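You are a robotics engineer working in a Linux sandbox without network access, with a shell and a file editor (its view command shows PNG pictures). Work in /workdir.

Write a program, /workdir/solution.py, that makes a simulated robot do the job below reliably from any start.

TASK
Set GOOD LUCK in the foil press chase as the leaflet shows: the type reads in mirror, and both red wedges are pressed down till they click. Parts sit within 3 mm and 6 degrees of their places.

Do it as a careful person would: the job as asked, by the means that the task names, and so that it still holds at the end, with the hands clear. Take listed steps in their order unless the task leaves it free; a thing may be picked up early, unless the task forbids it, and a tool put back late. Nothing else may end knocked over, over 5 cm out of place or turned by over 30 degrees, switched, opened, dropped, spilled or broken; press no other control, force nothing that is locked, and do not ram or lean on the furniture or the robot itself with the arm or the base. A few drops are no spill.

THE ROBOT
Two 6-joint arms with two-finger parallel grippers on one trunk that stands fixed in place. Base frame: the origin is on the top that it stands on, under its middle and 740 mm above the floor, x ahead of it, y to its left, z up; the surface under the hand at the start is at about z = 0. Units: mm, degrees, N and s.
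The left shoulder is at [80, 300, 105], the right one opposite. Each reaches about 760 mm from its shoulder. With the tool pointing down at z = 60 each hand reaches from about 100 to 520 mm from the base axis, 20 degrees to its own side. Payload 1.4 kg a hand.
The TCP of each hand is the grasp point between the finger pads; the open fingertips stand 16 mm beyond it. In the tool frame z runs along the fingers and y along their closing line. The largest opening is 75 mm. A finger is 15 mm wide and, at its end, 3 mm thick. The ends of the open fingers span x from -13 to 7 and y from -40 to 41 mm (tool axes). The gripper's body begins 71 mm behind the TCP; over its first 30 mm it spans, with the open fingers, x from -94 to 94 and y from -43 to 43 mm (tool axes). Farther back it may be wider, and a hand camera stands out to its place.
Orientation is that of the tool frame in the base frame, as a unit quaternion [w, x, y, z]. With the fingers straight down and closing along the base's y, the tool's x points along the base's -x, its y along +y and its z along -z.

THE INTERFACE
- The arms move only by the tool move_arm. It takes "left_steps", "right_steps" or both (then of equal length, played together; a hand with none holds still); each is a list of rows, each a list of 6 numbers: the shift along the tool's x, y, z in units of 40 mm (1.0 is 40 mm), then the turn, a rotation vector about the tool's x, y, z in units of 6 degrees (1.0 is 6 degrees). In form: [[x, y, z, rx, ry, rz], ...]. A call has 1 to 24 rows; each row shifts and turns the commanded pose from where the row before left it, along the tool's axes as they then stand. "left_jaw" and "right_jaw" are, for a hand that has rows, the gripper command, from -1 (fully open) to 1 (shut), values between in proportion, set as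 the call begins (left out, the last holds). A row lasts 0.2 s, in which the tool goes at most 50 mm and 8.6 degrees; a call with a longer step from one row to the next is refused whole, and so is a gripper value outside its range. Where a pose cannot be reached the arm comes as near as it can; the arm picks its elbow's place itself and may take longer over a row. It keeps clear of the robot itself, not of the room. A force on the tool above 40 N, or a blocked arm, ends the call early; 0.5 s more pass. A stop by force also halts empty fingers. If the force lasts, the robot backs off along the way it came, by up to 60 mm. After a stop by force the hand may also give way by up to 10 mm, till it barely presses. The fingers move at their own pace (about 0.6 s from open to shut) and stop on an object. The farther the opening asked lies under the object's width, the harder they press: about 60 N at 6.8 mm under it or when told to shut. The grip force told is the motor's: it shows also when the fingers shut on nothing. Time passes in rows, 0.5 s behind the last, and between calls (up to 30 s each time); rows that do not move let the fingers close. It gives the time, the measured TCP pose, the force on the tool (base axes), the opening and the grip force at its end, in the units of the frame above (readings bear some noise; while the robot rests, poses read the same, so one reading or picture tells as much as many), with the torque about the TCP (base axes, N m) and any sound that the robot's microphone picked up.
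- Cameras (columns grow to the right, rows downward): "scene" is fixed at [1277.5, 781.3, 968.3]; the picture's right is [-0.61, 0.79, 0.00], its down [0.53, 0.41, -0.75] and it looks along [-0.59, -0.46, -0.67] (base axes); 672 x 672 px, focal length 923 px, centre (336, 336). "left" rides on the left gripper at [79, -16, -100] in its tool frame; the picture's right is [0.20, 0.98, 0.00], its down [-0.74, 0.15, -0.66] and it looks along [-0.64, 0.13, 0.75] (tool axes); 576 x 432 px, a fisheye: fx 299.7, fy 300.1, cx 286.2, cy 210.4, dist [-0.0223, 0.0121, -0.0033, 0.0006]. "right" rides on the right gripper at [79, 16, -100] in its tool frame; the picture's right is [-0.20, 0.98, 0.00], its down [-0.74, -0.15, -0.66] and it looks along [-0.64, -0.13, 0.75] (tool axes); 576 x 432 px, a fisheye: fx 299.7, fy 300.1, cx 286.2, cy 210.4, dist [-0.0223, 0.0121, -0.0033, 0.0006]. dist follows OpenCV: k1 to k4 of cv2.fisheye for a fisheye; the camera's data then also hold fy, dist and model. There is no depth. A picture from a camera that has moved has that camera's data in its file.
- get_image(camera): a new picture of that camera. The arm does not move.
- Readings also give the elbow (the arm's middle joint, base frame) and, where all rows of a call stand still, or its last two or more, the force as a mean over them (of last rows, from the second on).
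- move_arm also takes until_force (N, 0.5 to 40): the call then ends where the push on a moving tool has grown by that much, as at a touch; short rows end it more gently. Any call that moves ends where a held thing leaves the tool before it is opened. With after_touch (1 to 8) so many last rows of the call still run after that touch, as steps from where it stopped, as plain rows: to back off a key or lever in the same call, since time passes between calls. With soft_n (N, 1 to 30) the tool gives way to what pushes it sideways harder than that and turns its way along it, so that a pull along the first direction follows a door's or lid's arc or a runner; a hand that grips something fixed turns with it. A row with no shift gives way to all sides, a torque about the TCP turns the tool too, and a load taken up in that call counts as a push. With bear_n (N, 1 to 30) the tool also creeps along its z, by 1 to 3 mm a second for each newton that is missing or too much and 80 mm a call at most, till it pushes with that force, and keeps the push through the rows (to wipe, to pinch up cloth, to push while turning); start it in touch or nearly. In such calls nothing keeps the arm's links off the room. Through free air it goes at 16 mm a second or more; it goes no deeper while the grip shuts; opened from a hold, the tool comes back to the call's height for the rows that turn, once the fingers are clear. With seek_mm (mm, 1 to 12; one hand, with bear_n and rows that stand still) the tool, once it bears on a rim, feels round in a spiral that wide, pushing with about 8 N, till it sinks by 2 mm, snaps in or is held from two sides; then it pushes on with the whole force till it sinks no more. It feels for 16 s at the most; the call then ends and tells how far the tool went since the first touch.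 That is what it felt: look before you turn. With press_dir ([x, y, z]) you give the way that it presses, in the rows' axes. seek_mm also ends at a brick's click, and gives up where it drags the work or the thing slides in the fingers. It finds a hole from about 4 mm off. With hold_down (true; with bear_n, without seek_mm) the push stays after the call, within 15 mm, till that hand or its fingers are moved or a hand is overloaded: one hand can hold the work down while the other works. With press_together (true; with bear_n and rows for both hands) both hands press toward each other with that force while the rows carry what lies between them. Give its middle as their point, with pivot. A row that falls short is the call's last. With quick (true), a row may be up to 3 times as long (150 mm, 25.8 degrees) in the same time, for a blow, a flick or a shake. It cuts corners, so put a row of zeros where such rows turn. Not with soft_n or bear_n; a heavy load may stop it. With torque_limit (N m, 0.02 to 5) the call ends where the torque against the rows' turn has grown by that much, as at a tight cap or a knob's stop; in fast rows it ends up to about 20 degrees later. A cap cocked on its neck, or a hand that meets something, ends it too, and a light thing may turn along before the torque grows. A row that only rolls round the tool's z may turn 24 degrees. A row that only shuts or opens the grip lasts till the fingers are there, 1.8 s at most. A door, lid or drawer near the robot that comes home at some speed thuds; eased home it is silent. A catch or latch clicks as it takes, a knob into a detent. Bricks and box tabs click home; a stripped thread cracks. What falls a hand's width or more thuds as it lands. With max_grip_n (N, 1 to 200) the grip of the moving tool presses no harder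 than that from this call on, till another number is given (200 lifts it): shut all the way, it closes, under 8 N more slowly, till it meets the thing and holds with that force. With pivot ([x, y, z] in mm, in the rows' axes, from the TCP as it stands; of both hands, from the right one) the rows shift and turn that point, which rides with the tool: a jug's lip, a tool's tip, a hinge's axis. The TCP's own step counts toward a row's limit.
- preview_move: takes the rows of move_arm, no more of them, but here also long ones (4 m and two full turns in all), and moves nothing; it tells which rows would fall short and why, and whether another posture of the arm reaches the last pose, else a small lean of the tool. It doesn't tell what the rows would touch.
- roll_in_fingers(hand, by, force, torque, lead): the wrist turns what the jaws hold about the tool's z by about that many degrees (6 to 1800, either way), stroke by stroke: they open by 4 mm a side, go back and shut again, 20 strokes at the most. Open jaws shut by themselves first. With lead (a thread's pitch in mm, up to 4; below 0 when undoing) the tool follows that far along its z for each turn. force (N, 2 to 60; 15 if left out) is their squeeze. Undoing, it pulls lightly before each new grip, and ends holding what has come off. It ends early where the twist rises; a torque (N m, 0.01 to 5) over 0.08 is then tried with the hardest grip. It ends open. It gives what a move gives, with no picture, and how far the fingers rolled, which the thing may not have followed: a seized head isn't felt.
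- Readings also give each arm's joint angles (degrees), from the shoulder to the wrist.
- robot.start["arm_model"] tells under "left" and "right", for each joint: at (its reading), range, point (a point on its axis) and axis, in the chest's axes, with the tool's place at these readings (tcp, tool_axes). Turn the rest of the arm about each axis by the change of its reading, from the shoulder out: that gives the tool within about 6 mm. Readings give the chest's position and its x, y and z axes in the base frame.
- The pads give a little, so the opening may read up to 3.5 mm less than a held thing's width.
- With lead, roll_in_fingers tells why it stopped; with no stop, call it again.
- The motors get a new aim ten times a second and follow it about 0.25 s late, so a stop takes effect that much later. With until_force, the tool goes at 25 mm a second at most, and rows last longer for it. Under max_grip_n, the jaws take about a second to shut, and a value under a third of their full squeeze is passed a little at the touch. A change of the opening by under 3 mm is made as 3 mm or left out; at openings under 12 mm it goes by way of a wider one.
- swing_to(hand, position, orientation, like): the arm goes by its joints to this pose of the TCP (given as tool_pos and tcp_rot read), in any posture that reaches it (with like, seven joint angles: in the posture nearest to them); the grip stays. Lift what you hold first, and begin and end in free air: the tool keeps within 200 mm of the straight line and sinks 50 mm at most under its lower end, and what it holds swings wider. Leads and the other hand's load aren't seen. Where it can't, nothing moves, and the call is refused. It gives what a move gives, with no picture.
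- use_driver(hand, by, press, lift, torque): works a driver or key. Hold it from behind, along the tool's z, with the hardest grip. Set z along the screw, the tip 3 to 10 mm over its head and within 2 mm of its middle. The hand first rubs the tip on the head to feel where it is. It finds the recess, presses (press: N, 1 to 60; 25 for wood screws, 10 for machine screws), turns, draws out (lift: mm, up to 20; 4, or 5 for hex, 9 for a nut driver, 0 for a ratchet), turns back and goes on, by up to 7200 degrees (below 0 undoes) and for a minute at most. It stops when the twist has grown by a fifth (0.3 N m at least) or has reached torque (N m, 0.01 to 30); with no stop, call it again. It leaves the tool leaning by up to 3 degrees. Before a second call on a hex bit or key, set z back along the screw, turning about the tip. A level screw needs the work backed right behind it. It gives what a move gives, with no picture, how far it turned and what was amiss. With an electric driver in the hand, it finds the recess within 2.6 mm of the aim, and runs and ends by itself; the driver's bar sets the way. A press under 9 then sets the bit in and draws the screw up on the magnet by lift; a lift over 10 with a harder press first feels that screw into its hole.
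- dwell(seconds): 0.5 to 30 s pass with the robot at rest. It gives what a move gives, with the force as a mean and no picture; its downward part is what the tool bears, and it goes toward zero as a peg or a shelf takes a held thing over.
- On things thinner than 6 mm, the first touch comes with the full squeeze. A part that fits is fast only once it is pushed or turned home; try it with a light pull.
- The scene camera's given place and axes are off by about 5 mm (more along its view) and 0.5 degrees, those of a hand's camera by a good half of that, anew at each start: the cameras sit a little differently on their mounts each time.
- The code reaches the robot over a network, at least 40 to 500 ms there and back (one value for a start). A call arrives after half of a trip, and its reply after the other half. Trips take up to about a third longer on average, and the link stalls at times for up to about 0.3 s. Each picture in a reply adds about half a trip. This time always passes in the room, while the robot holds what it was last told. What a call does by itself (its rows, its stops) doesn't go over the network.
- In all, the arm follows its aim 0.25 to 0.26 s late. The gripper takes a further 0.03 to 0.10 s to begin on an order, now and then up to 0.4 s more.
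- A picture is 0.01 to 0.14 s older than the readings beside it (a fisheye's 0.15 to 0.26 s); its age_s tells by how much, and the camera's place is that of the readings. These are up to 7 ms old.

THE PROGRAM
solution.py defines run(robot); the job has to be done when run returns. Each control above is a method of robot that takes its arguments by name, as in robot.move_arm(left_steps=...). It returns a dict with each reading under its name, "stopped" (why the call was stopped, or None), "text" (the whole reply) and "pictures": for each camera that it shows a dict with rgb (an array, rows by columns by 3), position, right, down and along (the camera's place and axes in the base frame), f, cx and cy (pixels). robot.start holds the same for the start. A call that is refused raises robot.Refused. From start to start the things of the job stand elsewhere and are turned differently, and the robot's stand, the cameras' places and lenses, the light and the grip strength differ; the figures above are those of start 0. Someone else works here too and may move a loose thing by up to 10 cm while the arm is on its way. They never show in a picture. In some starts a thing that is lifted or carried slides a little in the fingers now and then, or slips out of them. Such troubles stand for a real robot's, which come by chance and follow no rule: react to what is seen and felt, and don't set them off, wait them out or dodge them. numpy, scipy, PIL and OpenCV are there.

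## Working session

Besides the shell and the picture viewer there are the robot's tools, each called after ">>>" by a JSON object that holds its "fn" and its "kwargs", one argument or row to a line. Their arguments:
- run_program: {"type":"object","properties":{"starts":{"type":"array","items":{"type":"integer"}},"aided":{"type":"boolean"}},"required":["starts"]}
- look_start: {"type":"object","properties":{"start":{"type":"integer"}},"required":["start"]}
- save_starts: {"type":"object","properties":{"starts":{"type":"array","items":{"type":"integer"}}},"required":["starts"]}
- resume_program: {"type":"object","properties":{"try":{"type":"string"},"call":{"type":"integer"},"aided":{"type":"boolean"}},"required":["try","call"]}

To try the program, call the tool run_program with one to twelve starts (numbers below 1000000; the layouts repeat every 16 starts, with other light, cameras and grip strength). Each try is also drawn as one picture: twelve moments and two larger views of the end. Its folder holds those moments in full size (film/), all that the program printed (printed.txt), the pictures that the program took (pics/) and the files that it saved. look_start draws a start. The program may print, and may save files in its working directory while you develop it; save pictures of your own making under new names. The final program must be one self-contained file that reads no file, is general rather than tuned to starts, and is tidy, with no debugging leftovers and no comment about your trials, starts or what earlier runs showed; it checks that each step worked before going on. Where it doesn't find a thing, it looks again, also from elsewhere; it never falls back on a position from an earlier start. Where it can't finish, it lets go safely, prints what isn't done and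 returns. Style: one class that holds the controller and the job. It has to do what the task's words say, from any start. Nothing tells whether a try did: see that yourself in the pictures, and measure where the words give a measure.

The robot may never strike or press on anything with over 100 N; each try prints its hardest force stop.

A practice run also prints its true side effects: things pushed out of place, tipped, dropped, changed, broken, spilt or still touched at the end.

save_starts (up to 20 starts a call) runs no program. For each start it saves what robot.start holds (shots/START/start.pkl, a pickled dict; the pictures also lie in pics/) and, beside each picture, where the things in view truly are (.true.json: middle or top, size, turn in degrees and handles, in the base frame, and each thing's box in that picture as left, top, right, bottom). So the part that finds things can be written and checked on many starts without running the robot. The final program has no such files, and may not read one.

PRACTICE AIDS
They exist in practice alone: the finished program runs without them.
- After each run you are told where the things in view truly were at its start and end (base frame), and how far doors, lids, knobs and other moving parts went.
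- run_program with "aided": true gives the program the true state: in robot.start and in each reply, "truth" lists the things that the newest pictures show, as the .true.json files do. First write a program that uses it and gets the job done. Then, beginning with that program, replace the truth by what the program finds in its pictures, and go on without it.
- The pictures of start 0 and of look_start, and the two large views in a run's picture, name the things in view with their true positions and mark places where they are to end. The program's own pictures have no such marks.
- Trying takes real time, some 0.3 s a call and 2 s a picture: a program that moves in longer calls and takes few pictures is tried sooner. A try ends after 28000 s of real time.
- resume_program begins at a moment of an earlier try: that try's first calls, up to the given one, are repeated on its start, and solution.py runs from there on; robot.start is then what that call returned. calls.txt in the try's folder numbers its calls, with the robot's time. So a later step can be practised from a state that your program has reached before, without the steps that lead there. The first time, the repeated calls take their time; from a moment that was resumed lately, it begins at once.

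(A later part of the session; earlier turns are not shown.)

```bash
cd /workdir && cat src/e_state.py src/f_motion.py
```

```text
class TypeSetter:
    """Keeps a map of the bench, works the arms and sets the type."""

    def __init__(self, robot):
        self.robot, self.reply = robot, robot.start
        self.command = {hand: self.reading(hand) for hand in SIDE}
        self.joints = {hand: solve(hand, self.command[hand]) for hand in SIDE}
        self.pictured = dict(self.joints)
        self.mount = dict(MOUNT)
        self.jaw = {hand: self.reply[hand + "_opening"] for hand in SIDE}
        self.held = {hand: None for hand in SIDE}
        self.barred = {hand: [] for hand in SIDE}
        self.chase = self.leaflet = None
        self.parts, self.views, self.last_seen, self.clicks = [], {}, {}, 0
        self.outlook, self.stands, self.scanned, self.working = {}, [], np.zeros(len(BENCH), bool), None
        self.random = np.random.default_rng(0)
        # One Kalman filter holds the errors of the arms and of the scene camera, and the things' places.
        self.state, self.covariance = np.zeros(0), np.zeros((0, 0))
        self.slots = {hand: self.add_states(ERROR_MEANS, ERROR_SIZES) for hand in SIDE}
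        self.slots["scene"] = self.add_states(np.zeros(6), [5, 5, 12, 0.5, 0.5, 0.5])
        for hand in SIDE:
            self.learn(lambda errors: true_frames(hand, self.joints[hand], errors)[3, :3, 3], self.slots[hand],
                       self.command[hand][:3, 3], 5 ** 2 * np.eye(3))

    # ------------------------------------------------------------ the map

    def add_states(self, values, sizes):
        slots = len(self.state) + np.arange(len(values))
        self.state = np.r_[self.state, values]
        self.covariance = np.pad(self.covariance, (0, len(values)))
        self.covariance[slots, slots] = np.square(sizes)
        return slots

    def learn(self, predict, slots, measured, noise, limit=np.inf):
        """Takes in a measurement, unless it surprises by more than the limit."""
        state, across = self.state, self.covariance[:, slots]
        for _ in range(3):
            value, jacobian = slopes(predict, state[slots])
            news = measured - value + jacobian @ (state - self.state)[slots]
            weight = np.linalg.inv(jacobian @ across[slots] @ jacobian.T + noise)
            state = self.state + across @ jacobian.T @ weight @ news
        if news @ weight @ news > limit:
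            return False
        self.state = state
        self.covariance = self.covariance - across @ jacobian.T @ weight @ jacobian @ across.T
        return True

    def loosen(self, hand):
        """The joints' play is known the less, the farther they have turned since the last picture."""
        slots = self.slots[hand][PLAY]
        kept = np.exp(-np.abs(self.joints[hand] - self.pictured[hand]) / 6 - 0.03)
        self.state[slots] *= kept
        self.covariance[slots] *= kept[:, None]
        self.covariance[:, slots] *= kept
        self.covariance[slots, slots] += (1 - kept ** 2) * ERROR_SIZES[PLAY] ** 2
        self.pictured[hand] = self.joints[hand]

    def errors(self, hand):
        return self.state[self.slots[hand]]

    def reading(self, hand):
        w, x, y, z = self.reply[hand + "_tcp_rot"]
        pose = shift(*self.reply[hand + "_tool_pos"])
        pose[:3, :3] = Rotation.from_quat([x, y, z, w]).as_matrix()
        return pose

    def tool(self, hand):
        """Where the tool truly is."""
        return true_frames(hand, self.joints[hand], self.errors(hand))[3]

    def new_thing(self, name, shape, pose):
        thing = Record(name=name, shape=shape, slots=self.add_states(np.zeros(3), np.zeros(3)), seen=None, seat=None)
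        self.lay(thing, pose)
        return thing

    def lay(self, thing, pose, doubt=100.0):
        """Notes that a thing lies on the bench at about this pose."""
        thing.where = "bench"
        thing.face, self.state[thing.slots] = place_of(thing.shape, pose)
        self.covariance[thing.slots] = self.covariance[:, thing.slots] = 0
        self.covariance[thing.slots, thing.slots] = doubt ** 2

    def knows(self, part):
        return any(part is other for other in self.parts)

    def forget(self, part):
        self.last_seen[part.name] = self.middle_of(part)
        self.parts = [other for other in self.parts if other is not part]
        self.held = {hand: None if held is part else held for hand, held in self.held.items()}

    def pose_of(self, thing):
        if thing.where == "bench":
            return lying(thing.shape, thing.face, self.state[thing.slots])
        return (self.pose_of(self.chase) if thing.where == "chase" else self.tool(thing.where)) @ thing.local

    def middle_of(self, thing):
        return carry(self.pose_of(thing), thing.shape.middle)

    # ------------------------------------------------------------ looking

    def camera_pose(self, view, errors):
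        if view.camera == "scene":
            return view.read @ twist(errors)
        return true_frames(view.camera, view.joints, errors)[3] @ self.mount[view.camera]

    def take_view(self, camera, picture=None):
        view = self.views[camera] = make_view(picture or self.robot.get_image(camera=camera)["pictures"][camera])
        view.camera, view.read = camera, view.pose
        if camera in SIDE:
            view.joints = self.joints[camera] = solve(camera, view.read @ invert(MOUNT[camera]))
            view.fingers = fingers_shape(self.reply[camera + "_opening"])
            self.loosen(camera)
        self.aim(view)
        for hand in SIDE:
            if hand != camera:
                frames = true_frames(hand, self.joints[hand], self.errors(hand))
                cover_balls(view, arm_balls(frames, hand_balls(hand, self.jaw[hand])))
        return view

    def aim(self, view):
        """Gives a view the camera's pose as it is now known, and what stands in its way."""
        view.pose = self.camera_pose(view, self.state[self.slots[view.camera]])
        view.blockers = [(np.eye(4), POLE[:1] + TURRETS)]
        if view.camera in SIDE:
            view.blockers.append((view.pose @ invert(self.mount[view.camera]), view.fingers.solids))

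    def neighbours(self, thing, point):
        things = self.parts + [self.chase, self.leaflet]
        return [(self.pose_of(other), other.shape.solids) for other in things if other and other is not thing
                and (other.shape.kind == "leaflet" or np.linalg.norm((self.middle_of(other) - point)[:2]) < 200)]

    def hidden_by_leaflet(self, camera, points, margin):
        if not self.leaflet:
            return np.zeros(len(points), bool)
        back = invert(self.pose_of(self.leaflet))
        return is_hidden(carry(back, camera[:3, 3]), carry(back, points), LEAFLET.solids, margin)

    def find_fingers(self, view):
        """Finds how the camera sits on the gripper, from the outline of the fingers."""
        hand = view.camera
        tool = view.pose @ invert(MOUNT[hand])
        poses = [shift(*depth * view.pose[:3, 2]) @ tool for depth in range(-9, 10, 3)]
        fit = best_fit(view, view.fingers, poses, 9, (3, 3, 4, 0.25, 0.25, 0.25), (), tool)
        if fit and fit.quality > 0.7:
            self.mount[hand] = invert(fit.pose) @ view.pose
            self.aim(view)
            self.outlook[hand] = cv2.erode(view.clear & 1 - silhouette(view, fit.pose, view.fingers.solids),
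                                           np.ones((31, 31)), borderValue=0)

    def note(self, view, thing, fit, limit=np.inf):
        """Learns from where a view shows a thing on the bench."""
        seen_from, middle = view.pose, carry(fit.pose, thing.shape.middle)
        sight = np.r_[middle - view.pose[:3, 3], 0, 0, 0]
        range_error, sizes = {"chase": (0.001, [0.1] * 3 + [0.08] * 3), "leaflet": (0.01, [2] * 3 + [0.7] * 3),
                              "bar": (0.03, [0.7] * 3 + [3, 3, 0.5])}.get(thing.shape.kind, (0.015, [0.4] * 3 + [3, 3, 1]))
        noise = fit.covariance + np.diag(np.square(sizes)) + range_error ** 2 * np.outer(sight, sight)

        def miss(values):
            pose = seen_from @ invert(self.camera_pose(view, values[:-3])) @ lying(thing.shape, thing.face, values[-3:])
            return untwist(about(-middle, pose @ invert(fit.pose)))

        taken = self.learn(miss, np.r_[self.slots[view.camera], thing.slots], np.zeros(6), noise, limit)
        self.aim(view)
        return taken

    def doubt(self, view, thing):
        """How far a thing may show from where it is expected: three shifts and three turns."""
        slots = np.r_[self.slots[view.camera], thing.slots]
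        middle, back = self.middle_of(thing), invert(self.pose_of(thing))

        def miss(values):
            pose = view.pose @ invert(self.camera_pose(view, values[:-3])) @ lying(thing.shape, thing.face, values[-3:])
            return untwist(about(-middle, pose @ back))

        jacobian = slopes(miss, self.state[slots])[1]
        return np.sqrt(np.diag(jacobian @ self.covariance[np.ix_(slots, slots)] @ jacobian.T))

    def track(self, view, thing, sought=False):
        """Looks for a thing where it was. A part that is plainly gone is struck off the map."""
        pose, shape, middle = self.pose_of(thing), thing.shape, self.middle_of(thing)
        others = self.neighbours(thing, middle)
        edges = visible_edges(view, shape, pose, others)
        is_part = shape.kind not in ("chase", "leaflet")
        if edges.share < (0.6 if is_part and not sought else 0.25) or (is_part and not sought and not in_range(view, middle)):
            return
        doubt = self.doubt(view, thing)
        turns = np.arange(-1, 1.01, 0.25) * 2.5 * doubt[5] if doubt[5] > 1 else [0]
        poses = [about(middle, turn(Z, angle)) @ pose for angle in turns]
        fit = thing.name != "block" and best_fit(view, shape, poses, 3 * doubt[:3].max() + 3,
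                                                 2 * doubt + [2, 2, 2, 0.5, 0.5, 3], others, pose)
        plain = edges.share > 0.9 and in_range(view, middle)
        if fit and (shape.kind != "type" or not plain or reads_as(view, thing.name, fit.pose)):
            thing.seen = view
            if not self.note(view, thing, fit, 30 if is_part else 80) and is_part:
                self.lay(thing, fit.pose)
                self.note(view, thing, fit)
        elif is_part and plain:
            self.forget(thing)

    def discover(self, view):
        """Adds the parts that a view shows and the map lacks."""
        covers = [(self.pose_of(thing), thing.shape.solids) for thing in [self.chase, self.leaflet] + self.parts
                  if thing and (thing.where != "bench" or thing.seen is view or thing.shape.kind in ("chase", "leaflet"))]
        for kind, point in find_spots(view, covers + [(np.eye(4), PLATES)]):
            near = [part for part in self.parts if part.where == "bench" and part.shape.kind == kind
                    and np.linalg.norm(self.middle_of(part) - point) < (75 if kind == "bar" else 20)]
            if any(part.seen is view for part in near) or kind in ("spacer", "bar") and self.hidden_by_leaflet(view.pose, point[None], 10):
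                continue
            others = self.neighbours(near[0] if near else None, point)
            found = recognise(view, kind, point, (10, 10, 5, 1, 1, 10), others)
            if found and found[1].share > 0.8:
                name, fit = found
                self.parts = [part for part in self.parts if all(part is not old for old in near)]
                self.parts.append(self.new_thing(name, SHAPES[name], fit.pose))
                self.parts[-1].seen = view
                self.note(view, self.parts[-1], fit)
            elif kind in ("type", "wedge") and not near:
                self.parts.append(self.new_thing("block", SHAPES["block"], shift(*point[:2])))
                self.lay(self.parts[-1], shift(*point[:2]), 5)

    def find_held(self, view, thorough):
        """Measures how a held part sits between the fingers."""
        part, tool = self.held[view.camera], view.pose @ invert(self.mount[view.camera])
        others, last = self.neighbours(part, tool[:3, 3]), tool @ part.local
        poses = [tool @ about(PAD * Z, turn(Y, angle)) @ part.local for angle in range(-12, 13, 4)]
        fit = not thorough and best_fit(view, part.shape, [last], 3, (1.5, 0.5, 1, 0.5, 1, 0.5), others, last, axes=tool)
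        fit = fit or best_fit(view, part.shape, poses, 4, (3, 0.5, 1.5, 0.5, 4, 0.5), others, tool @ part.grip,
                              axes=tool, least=0.4)
        if thorough and not fit and part.name != "spacer":
            poses = [tool @ shift(z=slide) @ about(PAD * Z, turn(Y, angle)) @ part.local
                     for angle in range(-42, 43, 6) for slide in (0, 6)]
            fit = best_fit(view, part.shape, poses, 10, (6, 0.5, 6, 0.5, 12, 0.5), (), tries=6, axes=tool)
            part.grip = invert(tool) @ fit.pose if fit else part.grip
        if fit:
            part.local, part.seen = invert(tool) @ fit.pose, view

    def find_seated(self, view, part, sought):
        """Measures how a part lies in the chase. One that was seen in its seat can only have slid along the row."""
        chase, pose = self.pose_of(self.chase), self.pose_of(part)
        others = self.neighbours(part, pose[:3, 3])
        if visible_edges(view, part.shape, pose, others).share < 0.25 or not in_range(view, pose[:3, 3]):
            return
        rest = pose if part.seat is None else chase @ shift(self.offset(part, part.seat)[0]) @ part.seat @ self.facing(part, pose)
        poses = [pose] + [shift(*along * chase[:3, 0]) @ rest for along in (0, -3, 3, -6, 6, -9)]
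        spread = (6, 2, 2.5, 5, 5, 5) if sought or part.seat is None else (6, 1, 0.5, 1, 1, 2)
        fit = best_fit(view, part.shape, poses, 3, spread, others, rest, axes=chase, least=0.3 if part.name == "bar" else 0.45)
        if fit:
            part.local, part.seen = invert(chase) @ fit.pose, view

    def look(self, hand, thorough=True, sought=None):
        """Takes a picture with a hand's camera and brings the map up to date."""
        view = self.take_view(hand)
        if self.held[hand]:
            self.find_held(view, thorough)
        self.track(view, self.chase)
        if sought and sought.where == "bench":
            self.track(view, sought, True)
        if thorough:
            if self.leaflet:
                self.track(view, self.leaflet)
            for part in sorted(self.parts, key=lambda part: np.linalg.norm(self.middle_of(part) - view.pose[:3, 3])):
                if part.where == "bench" and part is not sought:
                    self.track(view, part)
                elif part.where == "chase" and self.chase.seen is view:
                    self.find_seated(view, part, part.seen is None)
            self.discover(view)
            self.scanned |= self.shown(hand, self.tool(hand)) > 0.3
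        return view

    # ------------------------------------------------------------ moving

    def take_reply(self, reply):
        self.reply = reply
        self.joints = {hand: solve(hand, self.reading(hand)) for hand in SIDE}
        self.clicks += "snap" in reply.get("heard", "")

    def send(self, hand, poses, step=40.0, rest=1, **options):
        """Leads the commanded pose through these poses, given as they read. Tells why it stopped, if it did."""
        path = [self.command[hand]]
        for pose in poses:
            start, whole = path[-1], untwist(invert(path[-1]) @ pose)
            count = int(max(np.linalg.norm(whole[:3]) / step, np.linalg.norm(whole[3:]) / min(8, step / 2))) + 1
            path += [start @ twist(whole * (i + 1) / count) for i in range(count)]
        path += [path[-1]] * rest
        for first in range(0, len(path) - 1, 24):
            piece = path[first:first + 25]
            self.take_reply(self.robot.move_arm(**{hand + "_steps": rows_between(piece)}, **options))
            self.command[hand] = self.reading(hand) if self.reply["stopped"] else piece[-1]
            part = self.held[hand]
            if part and not self.grips(hand, part.width):
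                self.forget(part)
                raise RuntimeError(f"the {part.name} slipped out of the fingers")
            if self.reply["stopped"]:
                break
        return self.reply["stopped"]

    def grips(self, hand, width):
        return -4.5 < self.reply[hand + "_opening"] - width < 3

    def arrived(self, hand):
        """Whether a hand in free air has followed its command. The command is known only as a sum of
        rows, so it is drawn towards the reading each time."""
        length, angle = gap(self.command[hand], self.reading(hand))
        followed = length < 10 and angle < 3
        lag = untwist(invert(self.command[hand]) @ self.reading(hand))
        self.command[hand] = self.command[hand] @ twist(lag * (0.5 if followed else 1))
        return followed and not self.reply["stopped"]

    def set_jaw(self, hand, opening):
        self.send(hand, [], rest=1, **{hand + "_jaw": float(1 - 2 * opening / WIDEST)})
        self.jaw[hand] = self.reply[hand + "_opening"]

    def read_as(self, hand, pose, force):
        """The command that brings the tool truly to this pose, and has it push there with this force."""
        joints = joints_to_read(hand, pose, self.errors(hand))
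        if leeway(joints) < -1:
            raise RuntimeError("out of reach")
        return arm_frames(hand, pushing(hand, joints, force))[3]

    def room(self, hand, without=None, parked=False):
        """What an arm has to keep clear of, each with its margin."""
        other = OTHER[hand]
        joints = joints_to_read(other, aimed(other, *PARKED), self.errors(other)) if parked else self.joints[other]
        balls = arm_balls(true_frames(other, joints, self.errors(other)), hand_balls(other, WIDEST)[:25])
        sideways = [self.middle_of(part)[1] for part in self.parts if part.name != "block"] + [0]
        walls = [(0, 0, 1, -1.5), (1, 0, 0, 110), (0, -1, 0, max(480, max(sideways) + 170)),
                 (0, 1, 0, max(480, 170 - min(sideways)))]
        planes = [np.tile(wall, (10, 1)) for wall in walls]
        groups = [(np.eye(4), POLE + TURRETS, 12), (np.eye(4), PLATES, 0)]
        for thing in self.parts + [self.chase, self.leaflet]:
            if thing and thing is not without and thing.where not in SIDE:
                margin = {"chase": 0.8, "leaflet": 12}.get(thing.shape.kind, 2.5 if thing.where == "bench" else 0.6)
                groups.append((self.pose_of(thing), thing.shape.solids, margin))
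        for pose, solids, margin in groups:
            planes += [np.resize(body.planes, (10, 4)) @ invert(pose) - [0, 0, 0, margin] for body in solids]
        return Record(planes=np.array(planes), balls=balls + [0, 0, 0, 24 if parked else 14])

    def clearance_at(self, hand, joints, tool_balls, room):
        """How far an arm keeps from the room, from its own upper arm and from the postures that are barred."""
        frames = true_frames(hand, joints, self.errors(hand))
        x, y, z, radius = carry_balls(invert(frames[0]) @ frames[3], tool_balls).T
        own = np.linalg.norm([x, y, z - z.clip(0, UPPER_ARM)], axis=0) - 0.5 * radius - 45
        barred = [4 * (np.linalg.norm((joints - posture) * [1, 1, 1, 0.7, 0.5, 0.3]) - 4) for posture in self.barred[hand]]
        return min(clearance(arm_balls(frames, tool_balls)[1:], room), own.min(), *barred)

    def bar(self, hand, pose):
        self.barred[hand].append(joints_to_read(hand, pose, self.errors(hand)))

    def allows(self, hand, path):
        """Asks the robot whether it would follow these joint angles near its own body; bars what it would not."""
        poses = [self.command[hand]] + [arm_frames(hand, joints)[3] for joints in path]
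        if not any(is_cramped(hand, joints) for joints in path):
            return True
        kept = np.unique(np.linspace(0, len(path), 25).round().astype(int))
        text = self.robot.preview_move(**{hand + "_steps": rows_between([poses[i] for i in kept])})["text"]
        short = re.search(r"fall short: row (\d+)", text)
        if short:
            self.barred[hand].append(path[kept[int(short[1])] - 1])
        return not short

    def sweep(self, hand, start, goal):
        """Joint angles from start to goal, a row apart, along which the tool's height changes evenly."""
        ends = [arm_frames(hand, joints)[3] for joints in (start, goal)]
        length, angle = gap(*ends)
        count = int(max(length / 30, angle / 7, np.abs(goal - start).max() / 7)) + 1
        path = []
        for share in np.linspace(0, 1, count + 1)[1:]:
            joints = start + share * (goal - start)
            pose = arm_frames(hand, joints)[3]
            pose[2, 3] = (1 - share) * ends[0][2, 3] + share * ends[1][2, 3]
            path.append(solve(hand, pose) if leeway(solve(hand, pose)) > 2 else joints)
        return path

    def find_path(self, hand, goal):
        """A free way from here to a pose, as joint angles."""
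        balls, room, errors = hand_balls(hand, max(self.jaw[hand], 25)), self.room(hand), self.errors(hand)
        if self.held[hand]:
            corners = self.held[hand].shape.solids[0].corners
            points = np.unique([a + share * (b - a) for a in corners for b in corners[:2] for share in (0, 0.3, 0.7)], axis=0)
            balls = np.r_[balls, carry_balls(self.held[hand].local, np.c_[points, np.zeros(len(points))])]
        here = self.tool(hand)
        stops = [here, goal] + [above(pose, height) for pose in (here, goal) for height in (20, 50)]
        swings = [self.joints[hand][0], solve(hand, goal)[0]]
        stops += [aimed(hand, self.random.uniform(min(swings) - 20, max(swings) + 20), *self.random.uniform(
            (170, 80, -110, -20), (400, 170, 110, 20))) for _ in range(70)]
        nodes = joints_to_read(hand, np.array(stops), errors)
        nodes[0] = self.joints[hand]
        if leeway(nodes[1]) < 0:
            raise RuntimeError("out of reach")
        if any(np.abs(nodes[1] - posture).max() < 2 for posture in self.barred[hand]):
            raise RuntimeError("the robot's body is in the way")
        spare = [self.clearance_at(hand, joints, balls, room) if i < 2 or leeway(joints) > 3 else -1
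                 for i, joints in enumerate(nodes)]
        kept = [i for i in range(len(nodes)) if i < 2 or spare[i] > 8]
        lengths = np.linalg.norm((nodes[kept, None] - nodes[kept]) * [1.5, 1.5, 1.2, 1, 1, 0.6], axis=-1) + 3
        legs = {}
        for _ in range(400):
            total, before = dijkstra(lengths, indices=1, return_predecessors=True)
            if not np.isfinite(total[0]):
                break
            chain = [0]
            while chain[-1] != 1:
                chain.append(before[chain[-1]])
            for a, b in zip(chain, chain[1:]):
                if (a, b) not in legs:
                    legs[a, b] = self.sweep(hand, nodes[kept[a]], nodes[kept[b]])
                    wanted = [min(7, spare[kept[a]] - 1)] + [7] * len(legs[a, b])
                    if any(self.clearance_at(hand, joints, balls, room) < least
                           for joints, least in zip(legs[a, b][:-1], wanted)):
                        lengths[a, b] = lengths[b, a] = 0
                        break
            else:
                return [joints for leg in zip(chain, chain[1:]) for joints in legs[leg]]
        if spare[1] < 15:
            self.bar(hand, goal)
        raise RuntimeError("no free way")

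    def travel(self, hand, goal, opening=None):
        """Takes a hand through free air to a pose; the other one is parked first."""
        self.park(OTHER[hand])
        self.working = hand
        self.drive(hand, goal, opening)

    def park(self, hand):
        if gap(self.tool(hand), aimed(hand, *PARKED))[0] > 40:
            self.drive(hand, aimed(hand, *PARKED))

    def drive(self, hand, goal, opening=None):
        paths = (self.find_path(hand, goal) for _ in range(6))
        poses = [arm_frames(hand, joints)[3] for joints in next((path for path in paths if self.allows(hand, path)), [])]
        if not poses:
            raise RuntimeError("the robot's body is in the way")
        stopped = self.send(hand, poses, 48, rest=2)
        if not self.arrived(hand):
            raise RuntimeError(stopped or "the arm fell short")
        if opening is not None and abs(opening - self.jaw[hand]) > 2:
            self.set_jaw(hand, opening)
```

```bash
cd /workdir && cat src/g_plan.py src/h_job.py
```

```text
    # ------------------------------------------------------------ searching

    def shown(self, hand, tool):
        """How well the hand's camera would show each point of the bench from this pose, from 0 to 1."""
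        view = Record(**{**vars(self.views[hand]), "pose": tool @ self.mount[hand]})
        eye = view.pose[:3, 3]
        clear = sample(self.outlook[hand], pixels_of(view, np.eye(4), BENCH)[None], cv2.INTER_NEAREST)[0] > 0
        clear &= in_range(view, BENCH) & ~is_hidden(eye, BENCH, POLE[:1] + TURRETS, 5)
        clear &= ~self.hidden_by_leaflet(view.pose, BENCH, 5)
        return clear * ((420 - np.linalg.norm(BENCH - eye, axis=1)) / 160).clip(0, 1)

    def survey(self, is_done, centre, spread=220.0, pictures=30):
        """Looks over the bench, from the centre outwards, until is_done() holds."""
        tools = ((hand, aimed(hand, *stand)) for hand in self.outlook for stand in STANDS)
        self.stands = self.stands or [(hand, tool, self.shown(hand, tool)) for hand, tool in tools
                                      if leeway(solve(hand, tool)) > 9]
        stands, wanted = list(self.stands), np.exp(-np.linalg.norm(BENCH - centre, axis=1) / spread)
        while stands and pictures and not is_done():
            doubtful = sum(np.linalg.norm(BENCH - self.middle_of(part), axis=1) < 30
                           for part in self.parts if part.name == "block")
            worth = [shown @ (wanted * (1 + 10 * doubtful)) / (1 + np.abs(solve(hand, tool) - self.joints[hand]).max() / 200
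                                                               + 0.5 * (hand != self.working))
                     for hand, tool, shown in stands]
            for index in np.argsort(worth)[::-1]:
                (hand, tool, shown), stands[index] = stands[index], None
                if self.is_free(hand, tool, WIDEST, self.room(hand, parked=True), 15, (0,)):
                    break
            else:
                break
            stands, pictures = [stand for stand in stands if stand], pictures - 1
            try:
                self.travel(hand, tool, WIDEST)
            except RuntimeError:
                continue
            self.look(hand)
            wanted *= 1 - 0.9 * shown
        return is_done()

    # ------------------------------------------------------------ planning

    def free_spots(self, part):
        """Places on the bench where a part may be put down to be taken afresh."""
        known = np.array([self.middle_of(thing) for thing in self.parts + [self.chase] if thing.name != "block"])
        room = self.room("left", without=part, parked=True)
        room.planes = room.planes[1:]
        radius = np.linalg.norm(part.shape.size[:2]) / 2 + (10 if part.name == "bar" else 24)
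        spots = [spot for spot in BENCH[self.scanned] if np.linalg.norm(known - spot, axis=1).min() < 160
                 and abs(spot[1]) < 390 and clearance(np.r_[spot[:2], 2, radius][None], room) > 0]
        chosen = [self.middle_of(part)] * (part.where == "bench")
        for spot in sorted(spots, key=lambda spot: np.linalg.norm(spot - known[-1])):
            if len(chosen) < 22 and all(np.linalg.norm(other - spot) > 55 for other in chosen):
                chosen.append(spot)
        return chosen

    def is_free(self, hand, tool, opening, room, spare=0.0, heights=(0, 12, LIFT)):
        """Whether an arm keeps clear of everything at this pose and on the way down to it."""
        balls, errors = hand_balls(hand, opening), self.errors(hand)
        return all(self.clearance_at(hand, joints_to_read(hand, above(tool, height), errors), balls, room) > spare
                   for height in heights)

    def would_reach(self, hand, tool):
        """Whether the robot would let a hand come down to this pose."""
        hover, goal = joints_to_read(hand, np.array([above(tool, LIFT), above(tool, -2)]), self.errors(hand))
        if not is_cramped(hand, goal):
            return True
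        self.park(OTHER[hand])
        wide = solve(hand, aimed(hand, min(goal[0], 45), 330, 120))
        if self.allows(hand, np.r_[np.linspace(self.joints[hand], wide, 4)[1:], np.linspace(wide, hover, 5)[1:], [goal]]):
            return True
        self.bar(hand, tool)
        return False

    def hold_costs(self, poses, grasps, usable, least, skew=0):
        """The cost of each hand and grasp at each of a part's poses; infinite where the joints can't."""
        tools = skewed(poses[:, None] @ grasps.poses[usable], skew)
        lean = np.degrees(np.arccos(-tools[..., 2, 2].clip(-1, 1)))
        costs = np.full((len(poses), 2, len(usable)), np.inf)
        for side, hand in enumerate(SIDE):
            low, high = (joints_to_read(hand, at, self.errors(hand)) for at in (tools, above(tools, LIFT)))
            room = np.minimum(leeway(low), leeway(high))
            cost = 6 + grasps.costs[usable] + (lean / 25) ** 2 + (14 - room).clip(0) / 4 + (low[..., 2] - 130).clip(0) / 5
            costs[:, side, usable] = np.where((room >= least) & (hand in self.outlook), cost, np.inf)
        return costs.reshape(len(poses), -1)

    def plan(self, part, seat, skew=0):
        """The next move that brings a part towards its seat, by way of the bench if need be.

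        The part's poses and the holds on it form a graph, in which the cheapest chain is sought."""
        grasps, hands = list_grasps(part.name), list(SIDE)
        rooms = {hand: self.room(hand, part, parked=True) for hand in hands}
        seats = [self.pose_of(self.chase) @ seat @ turn(Z, yaw) for yaw in ((0, 180) if part.name in TWO_WAY else (0,))]
        poses = np.array([self.pose_of(part)] + seats)
        ends = len(poses)

        def hold(column):
            return hands[column // len(grasps.poses)], column % len(grasps.poses)

        @cache
        def fits(row, column, spare=0):
            hand, index = hold(column)
            tool = skewed(poses[row] @ grasps.poses[index], 0 if row else skew)
            opening = grasps.widths[index] + (RELEASE if 0 < row < ends else GAPE + abs(skew) / 2)
            return self.is_free(hand, tool, opening, rooms[hand], spare)

        costs = np.concatenate([self.hold_costs(poses[:1], grasps, grasps.on_face[part.face], 1.5, skew)]
                               + [self.hold_costs(pose[None], grasps, usable, 4) for pose, usable in zip(seats, grasps.seating)])
        for row, column in np.argwhere(np.isfinite(costs)):
            if not fits(row, column):
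                costs[row, column] = np.inf
            elif row and not fits(row, column, 2):
                costs[row, column] += 1.2
        if not np.isfinite(costs[0]).any():
            return None
        if not np.isfinite(costs[0] + costs[1:].min(0)).any():
            faces = sorted({0, part.face} | ({1, 2} if part.face == 5 else set()))
            traits = np.c_[grasps.poses[:, :3, :3].reshape(-1, 9).round(3) + 0.0, grasps.on_face[faces].T,
                           np.isfinite(costs).reshape(2 * ends, -1).T]
            distinct = np.isin(np.arange(len(traits)), np.unique(traits, axis=0, return_index=True)[1])
            for face, spot in product(faces, self.free_spots(part)):
                rests = np.array([lying(part.shape, face, np.r_[spot[:2], yaw]) for yaw in range(0, 360, 15)])
                detour = np.linalg.norm(spot - self.middle_of(self.chase)) / 400
                costs = np.r_[costs, self.hold_costs(rests, grasps, grasps.on_face[face] & distinct, 7) + detour]
                poses = np.r_[poses, rests]
        links = cheapest_chain(costs, range(1, ends), fits)
        if not links:
            return None
        hand, index = hold(links[0][1])
        return Record(hand=hand, grasp=grasps.poses[index], width=grasps.widths[index], skew=skew,
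                      goal=poses[links[1][0]], seats=links[1][0] < ends, count=len(links) // 2)


    # ------------------------------------------------------------ the job

    def find_fixtures(self):
        """Finds the chase and the leaflet's stand; the arms draw back if they hide one of them."""
        for hand in SIDE:
            self.find_fingers(self.take_view(hand))
        for swing, roll in ((-12, 40), (-30, 75), (15, 0), (None, None)):
            for camera in ["scene", *self.outlook]:
                missing = [shape for shape in (CHASE, LEAFLET) if not getattr(self, shape.kind)]
                view = missing and self.take_view(camera)
                for shape in missing:
                    fit = find_fixture(view, shape)
                    if fit:
                        setattr(self, shape.kind, self.new_thing(shape.kind, shape, fit.pose))
                        self.note(view, getattr(self, shape.kind), fit)
            if self.chase and self.leaflet and len(self.outlook) == 2 or swing is None:
                break
            for hand, side in SIDE.items():
                self.drive(hand, aimed(hand, swing, *PARKED[1:], roll=-side * roll))
                if hand not in self.outlook:
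                    self.find_fingers(self.take_view(hand))
        if not (self.chase and self.outlook):
            raise RuntimeError("the chase was not found")

    def loose(self, name):
        return [part for part in self.parts if part.name == name and part.seat is None]

    def has_all(self):
        wanted = [name for name, _ in seats()]
        return all(sum(part.name == name for part in self.parts) >= wanted.count(name) for name in wanted)

    def find(self, name):
        """Makes sure that a loose part of this name is on the map."""
        chase = self.middle_of(self.chase)
        if not (self.survey(lambda: self.loose(name), self.last_seen.get(name, chase), 90, 8)
                or self.survey(lambda: self.loose(name), chase, 300)):
            raise RuntimeError("it was not found")

    def recover(self):
        """Gets the working hand clear and empty."""
        hand = self.working
        if hand and self.tool(hand)[2, 3] < 50:
            self.rise(hand)
        if hand and self.held[hand]:
            self.put_aside(self.held[hand])

    def advance(self, name, seat):
        """Makes one move that brings a part of this name towards its seat."""
        self.find(name)
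        part, move = self.choose(name, seat)
        if not move:
            self.drag(part)
        elif self.grip(part, move):
            self.rise(move.hand)
            if move.seats:
                self.insert(part, seat, move.goal)
            else:
                self.set_down(part, move.goal)

    def set_part(self, name, seat):
        """Fills a seat, move by move, and starts afresh after a trouble. A wedge has to click, too."""
        clicks, presses, troubles = self.clicks, 0, []
        for _ in range(24):
            part = next((part for part in self.parts if np.array_equal(part.seat, seat)), None)
            if part and (name != "wedge" or self.clicks > clicks):
                return
            try:
                if troubles:
                    self.recover()
                if part:
                    presses += 1
                    self.lock(part, (presses - 1) % 3)
                    if presses % 3 == 0 and self.clicks == clicks:
                        part.seat = None
                        raise RuntimeError("it did not click")
                else:
                    self.advance(name, seat)
            except RuntimeError as trouble:
                troubles.append(str(trouble))
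                if troubles.count(troubles[-1]) > 3:
                    break
        raise RuntimeError(", ".join(dict.fromkeys(troubles)) or "it did not get into its seat")

    def let_go(self):
        """Leaves both hands empty and clear of the work."""
        for act in (self.recover, lambda: self.park("left"), lambda: self.park("right")):
            try:
                act()
            except RuntimeError as trouble:
                print("While drawing back:", trouble)

    def do_job(self):
        steps = seats()
        try:
            self.find_fixtures()
            self.survey(self.has_all, self.middle_of(self.chase))
            while steps:
                self.set_part(*steps[0])
                steps.pop(0)
            print("GOOD LUCK is set, and both wedges have clicked.")
        except (RuntimeError, self.robot.Refused) as trouble:
            print(f"Stopped at the {steps[0][0]}: {trouble}. Not done:", ", ".join(name for name, _ in steps))
        finally:
            self.let_go()


def run(robot):
    TypeSetter(robot).do_job()
```

```bash
cd /workdir && cat src/g_plan2.py
```

```text
    def choose(self, name, seat):
        """The part of this name that is easiest to set, and its next move; no move if none can be taken."""
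        for skew in (0, 15, -15, 30, -30, 42, -42):
            for _ in range(6):
                moves = [(part, self.plan(part, seat, skew)) for part in self.loose(name)]
                moves = [(part, move) for part, move in moves if move]
                if not moves:
                    break
                part, move = min(moves, key=lambda pair: pair[1].count)
                if all(self.would_reach(move.hand, tool) for tool in (self.grasp_pose(part, move), move.goal @ move.grasp)):
                    return part, move
        return self.loose(name)[0], None

    def grasp_pose(self, part, move):
        return skewed(self.pose_of(part) @ move.grasp, move.skew)

    def can_work(self, hand, tool, opening, room, spare=0.0, least=2.0):
        """Whether a hand can come down to a pose, for its joints and for the room."""
        joints = joints_to_read(hand, np.array([tool, above(tool, LIFT)]), self.errors(hand))
        return hand in self.outlook and leeway(joints).min() > least and self.is_free(hand, tool, opening, room, spare)

    # ------------------------------------------------------------ handling

    def glide(self, hand, *poses, step=8.0, force=NONE):
        """Leads the tool along straight lines through true poses."""
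        return self.send(hand, [self.read_as(hand, pose, force) for pose in poses], step)

    def settle(self, hand, pose):
        """Leads the tool to a pose in free air, anew while friction leaves it off. Tells whether it followed."""
        for _ in range(3):
            if gap(self.tool(hand), pose)[0] > 1.6:
                self.glide(hand, pose)
                if not self.arrived(hand):
                    return False
        return True

    def lead(self, part, *poses, **options):
        """Leads a held part through poses."""
        return self.glide(part.where, *[pose @ invert(part.local) for pose in poses], **options)

    def rise(self, hand):
        self.glide(hand, above(self.tool(hand), LIFT))
        self.arrived(hand)

    def grip(self, part, move):
        """Shuts the fingers on a loose part. Tells whether they have it."""
        hand, opening = move.hand, move.width + GAPE + abs(move.skew) / 2
        planned = self.grasp_pose(part, move)

        def stayed():
            return self.knows(part) and max(gap(planned, self.grasp_pose(part, move))) < 10

        self.travel(hand, above(planned, LIFT), opening)
        self.look(hand, True, part)
        if not stayed() or not self.can_work(hand, self.grasp_pose(part, move), opening, self.room(hand, part), -2.5, 0):
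            return False
        self.glide(hand, self.grasp_pose(part, move))
        if not self.arrived(hand):
            self.bar(hand, planned)
            raise RuntimeError("the hand did not get down")
        for _ in range(3):
            self.look(hand, False, part)
            if not stayed() or gap(self.tool(hand), self.grasp_pose(part, move))[0] < 1.6:
                break
            self.settle(hand, self.grasp_pose(part, move))
        if stayed():
            self.set_jaw(hand, 0)
        if not stayed() or not self.grips(hand, move.width):
            self.set_jaw(hand, opening)
            self.forget(part)
            self.rise(hand)
            return False
        miss = untwist(invert(self.tool(hand) @ shift(z=PAD)) @ self.grasp_pose(part, move) @ shift(z=PAD))
        part.grip = part.local = about(PAD * Z, twist(miss * [1, 0, 1, 0, 1, 0])) @ invert(move.grasp)
        part.where, part.width, self.held[hand] = hand, move.width, part
        return True

    def bring(self, part, pose):
        """Carries a held part to well above a pose, and looks."""
        self.travel(part.where, above(pose @ invert(part.local), LIFT))
        self.look(part.where)

    def release(self, part, gape):
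        hand = part.where
        self.glide(hand, self.tool(hand))
        self.held[hand] = None
        self.set_jaw(hand, part.width + gape)

    def landing(self, part, rest, room, most):
        """Where to let go of a held part for it to come to this rest: tipped by a little, if the hand needs that."""
        grasp = invert(part.local)
        axis = (rest @ grasp)[:3, 1]
        for angle in (0, 3, -3, 6, -6, 10, -10, 20, -20, 35, -35) if abs(axis[2]) < 0.4 else ():
            pose = tipped(part.shape, rest, axis, angle)
            if abs(angle) <= most and self.can_work(part.where, pose @ grasp, part.width + GAPE, room, -0.7, 1):
                return pose
        return None

    def set_down(self, part, rest, most=10):
        """Puts a held part on the bench."""
        hand = part.where
        pose = self.landing(part, rest, self.room(hand, parked=True), most)
        self.bring(part, rest if pose is None else pose)
        pose = self.landing(part, rest, self.room(hand), most)
        if pose is None:
            raise RuntimeError("no room to put it down")
        self.lead(part, shift(z=8) @ pose)
        self.lead(part, pose, step=4, force=-1.5 * Z)
        self.leave(part, 2 + gap(pose, rest)[1] / 4)

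    def leave(self, part, doubt):
        """Lets go of a part that stands on the bench, and looks where it is."""
        hand, landed = part.where, self.pose_of(part)
        self.release(part, GAPE)
        self.lay(part, landed, doubt)
        self.rise(hand)
        self.look(hand, True, part)

    def put_aside(self, part):
        """Puts a held part down wherever its hand can, upright if it can."""
        hand, room, spots = part.where, self.room(part.where, parked=True), self.free_spots(part)
        now = self.pose_of(part)
        for faces, most in (([0], 6), ([part.face, place_of(part.shape, now)[0]], 10), (range(len(FACES)), 35)):
            rests = [lying(part.shape, face, np.r_[spot[:2], yaw]) for face in faces for spot in spots
                     for yaw in range(0, 360, 30)]
            for rest in sorted(rests, key=lambda rest: sum(gap(now, rest))):
                pose = self.landing(part, rest, room, most)
                if pose is not None and self.would_reach(hand, pose @ invert(part.local)):
                    return self.set_down(part, rest, most + 5)
        raise RuntimeError(f"no place for the {part.name}")

    def plan_drag(self, part):
        """A slight hold on a part, and a stroke that draws it over the bench towards the chase."""
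        pose, middle = self.pose_of(part), self.middle_of(part)
        inward = unit((self.middle_of(self.chase) - middle) * [1, 1, 0])
        ends = carry(pose, [part.shape.middle + x * X for x in ((-55, 0, 55) if part.name == "bar" else (0,))])
        rooms = {hand: self.room(hand, part, parked=True) for hand in SIDE}
        others = Record(planes=rooms["left"].planes[1:], balls=rooms["left"].balls)
        strokes = [carry(turn(Z, bend), DRAG * inward) for bend in (0, 25, -25, 50, -50, 85, -85)]
        strokes = [stroke for stroke in strokes if clearance(np.array(
            [np.r_[(end + share * stroke)[:2], 5, 17] for end in ends for share in (0.3, 0.65, 1)]), others) > 0]
        for hand in sorted(SIDE, key=lambda hand: np.linalg.norm(middle - ROOT[hand])):
            draws = self.random.uniform(-1, 1, (12000, 7))
            for spread in (0.2, 0.1, 0.05, 0.03, 0.02, 0.02):
                nips = make_nips(part.shape, part.face, draws)
                tools = skewed(pose @ nips.poses, nips.skews)
                room = leeway(joints_to_read(hand, np.array([tools, above(tools, LIFT)]), self.errors(hand))).min(0)
                faults = nips.faults + (1.6 - room).clip(0)
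                if sum(faults == 0) > 1000:
                    break
                best = draws[np.argsort(faults, kind="stable")[:300]]
                draws = self.random.normal(np.tile(best, (40, 1)), spread).clip(-1, 1)
            costs = nips.costs + (10 - room).clip(0) / 4
            for index in sorted(np.nonzero(faults == 0)[0][:1500], key=costs.__getitem__):
                tool, opening = tools[index], nips.widths[index] + GAPE + abs(nips.skews[index]) / 2
                for stroke in strokes if self.can_work(hand, tool, opening, rooms[hand], 0, 1.5) else ():
                    if (all(self.can_work(hand, shift(*share * stroke) @ tool, opening, rooms[hand]) for share in (0.5, 1))
                            and self.would_reach(hand, tool)):
                        return Record(hand=hand, grasp=nips.poses[index], width=nips.widths[index],
                                      skew=nips.skews[index], stroke=stroke)
        raise RuntimeError("it is out of reach")

    def drag(self, part):
        """Draws a part that no hand can take up to where one can."""
        move = self.plan_drag(part)
        if self.grip(part, move):
            self.glide(move.hand, shift(*move.stroke + Z) @ self.tool(move.hand))
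            self.leave(part, 5)

    # ------------------------------------------------------------ in the chase

    def facing(self, part, pose):
        """Half a turn for a part that serves either way round and points against the chase's x."""
        return turn(Z, 180 * (part.name in TWO_WAY and pose[:3, 0] @ self.pose_of(self.chase)[:3, 0] < 0))

    def offset(self, part, seat):
        """How far a part is from its seat, in the chase's axes."""
        pose = self.pose_of(part)
        return untwist(invert(self.pose_of(self.chase) @ seat) @ pose @ self.facing(part, pose))

    def row_end(self, seat):
        """How far the row of a seat is filled."""
        return min([part.local[0, 3] - part.shape.size[0] / 2 for part in self.parts
                    if part.seat is not None and part.seat[1, 3] == seat[1, 3]], default=POCKET[0])

    def stages(self, part, seat, attempt):
        """A part's way into its seat: the stages that get it between the walls, and those that get it home.

        Each is an offset from the seat (along the row, outwards, up), a roll, pitch and yaw, and a push.
        The part goes in tilted, low edge first, and that edge is led against the wall before it comes level."""
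        depth = RIM - FLOOR
        if part.name == "bar":
            inside = -3.0 - attempt
            return [(stage, (0, 0, 0)) for stage in (
                (inside, inside, depth + 3, 8, 3.5, 0), (inside, inside, depth - 4.5, 8, 3.5, 0),
                (5, 5, depth - 5, 8, 3.5, 0), (4, 1.5, depth - 5, 8, 0, 1.2), (3, 3, depth - 6, 8, 0, -1.2),
                (0, 0, depth - 7, 0, 0, 0), (0, 0, -4, 0, 0, 0))], []
        touch, inside = self.row_end(seat) - seat[0, 3] - part.shape.size[0] / 2, -4.0 - attempt / 2
        x = (0.3, -1.2, 1.8)[attempt] if part.name == "wedge" else min(touch, 0) - 4.5 - attempt
        entry = [((x, inside, depth + 4.5, 7, 0, 0), (0, 0, 0)), ((x, inside, depth - 1.5, 7, 0, 0), (0, 0, -2)),
                 ((x, 0.5, depth - 2, 7, 0, 0), (0, 3 + attempt / 2, -2)), ((x, 0, depth - 6, 4, 0, 0), (0, 1, -2.5)),
                 ((x, 0, 0, 0, 0, 0), (0, 0, -2))]
        if part.name == "wedge":
            return entry + [((0.3, 0, 0, 0, 0, 0), (0, 0, -5))], []
        return entry, [((0, 0, 0, 0, 0, 0), (3, 0, -0.5)), ((0, 0, 0, 0, 0, 0), (1, 0, -1.5))]

    def enter(self, part, seat, attempt):
        """Leads a held part from above into its seat. Tells whether it got there."""
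        hand, side, way = part.where, np.sign(seat[1, 3]) or 1, self.facing(part, self.pose_of(part))
        pivot = np.array([1, side, 0]) * part.shape.size / 2 * (part.name == "bar")
        entry, home = self.stages(part, seat, attempt)

        def pose_at(x, y, z, roll, pitch, yaw):
            tilt = turn(Z, side * yaw) @ turn(Y, pitch) @ turn(X, -side * roll)
            return self.pose_of(self.chase) @ seat @ shift(x, side * y, z) @ about(pivot, tilt) @ way

        def go_through(stages):
            for stage, (along, outwards, up) in stages:
                force = self.pose_of(self.chase)[:3, :3] @ (along, side * outwards, up)
                self.lead(part, pose_at(*stage), step=2.5, force=force)

        self.lead(part, shift(z=13) @ pose_at(*entry[0][0]), pose_at(*entry[0][0]))
        self.arrived(hand)
        self.look(hand, False)
        self.settle(hand, pose_at(*entry[0][0]) @ invert(part.local))
        go_through(entry[1:])
        _, across, up = self.offset(part, seat)[:3]
        if up > (4.5 if part.name == "wedge" else 3.5) or abs(across) > 3:
            return False
        go_through(home)
        if part.name == "wedge":
            self.press(hand, self.tool(hand))
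        return True

    def press(self, hand, pose):
        """Bears down with the tool at a pose, harder and harder, till a click is heard. Then it eases off."""
        clicks = self.clicks
        for force in range(6, PRESS + 10, 3):
            stopped = self.glide(hand, pose, step=4, force=-force * Z)
            strayed = np.linalg.norm((self.tool(hand) - pose)[:3, 3] / (12, 12, 25)) > 1
            if stopped or strayed or self.clicks > clicks or self.reply[hand + "_wrist_force"][2] > PRESS:
                break
        self.glide(hand, shift(z=0 if self.clicks > clicks else 3) @ self.tool(hand), step=6)

    def is_seated(self, part, seat):
        along, across, up, *turns = np.abs(self.offset(part, seat))
        return along < 7 and across < 2.5 and up < (6.5 if part.name == "wedge" else 5) and max(turns) < 8

    def insert(self, part, seat, goal):
        """Sets a held part into the chase, and looks whether it sits."""
        hand = part.where
        self.bring(part, goal)
        over = overhang(part.shape, invert(part.local), self.facing(part, goal)[0, 0])
        if (not self.can_work(hand, goal @ invert(part.local), part.width + RELEASE, self.room(hand), -3.5, 0)
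                or over > {"wedge": 0.8, "type": 3.5}.get(part.shape.kind, np.inf)):
            raise RuntimeError("it is held awry")
        for attempt in range(3):
            if self.enter(part, seat, attempt):
                break
            self.rise(hand)
            self.look(hand)
        else:
            raise RuntimeError("it would not go in")
        local = invert(self.pose_of(self.chase)) @ self.pose_of(part)
        self.release(part, RELEASE)
        part.where, part.local, part.face, part.seat, part.seen = "chase", local, 0, seat, None
        self.rise(hand)
        self.look(hand)
        if not self.survey(lambda: part.seen, self.middle_of(part), 40, 4):
            self.forget(part)
            raise RuntimeError("it was not seen in the chase")
        part.seat = seat if self.is_seated(part, seat) else None

    def lock(self, wedge, attempt):
        """Presses a wedge that has not clicked yet on its middle, with one edge of the shut fingertips."""
        room = {hand: self.room(hand, wedge, parked=True) for hand in SIDE}

        def pose_at(yaw, lean):
            top = wedge.seat @ shift(-0.5, (0, 2.5, -2.5)[attempt], wedge.shape.size[2] + 2)
            edge_of_tips = shift(-6 if lean < 0 else 7.5, 0, -TIP)
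            return self.pose_of(self.chase) @ top @ turn(Z, yaw) @ turn(Y, lean) @ DOWN @ edge_of_tips

        for least, lean, hand, yaw in product((12, 4), (-20, -30, 20), (self.working, OTHER[self.working]),
                                              (90, -90, 135, -135, 180, 45, -45, 0)):
            if self.can_work(hand, pose_at(yaw, lean), 0, room[hand], least=least) and self.would_reach(hand, pose_at(yaw, lean)):
                break
        else:
            raise RuntimeError("no hand can press it")
        self.travel(hand, above(pose_at(yaw, lean), 25), 0)
        for height in (10, 4):
            self.look(hand, False)
            self.settle(hand, shift(z=height) @ pose_at(yaw, lean))
        self.glide(hand, pose_at(yaw, lean), step=2.5, force=-3 * Z)
        self.press(hand, self.tool(hand))
        self.rise(hand)
```

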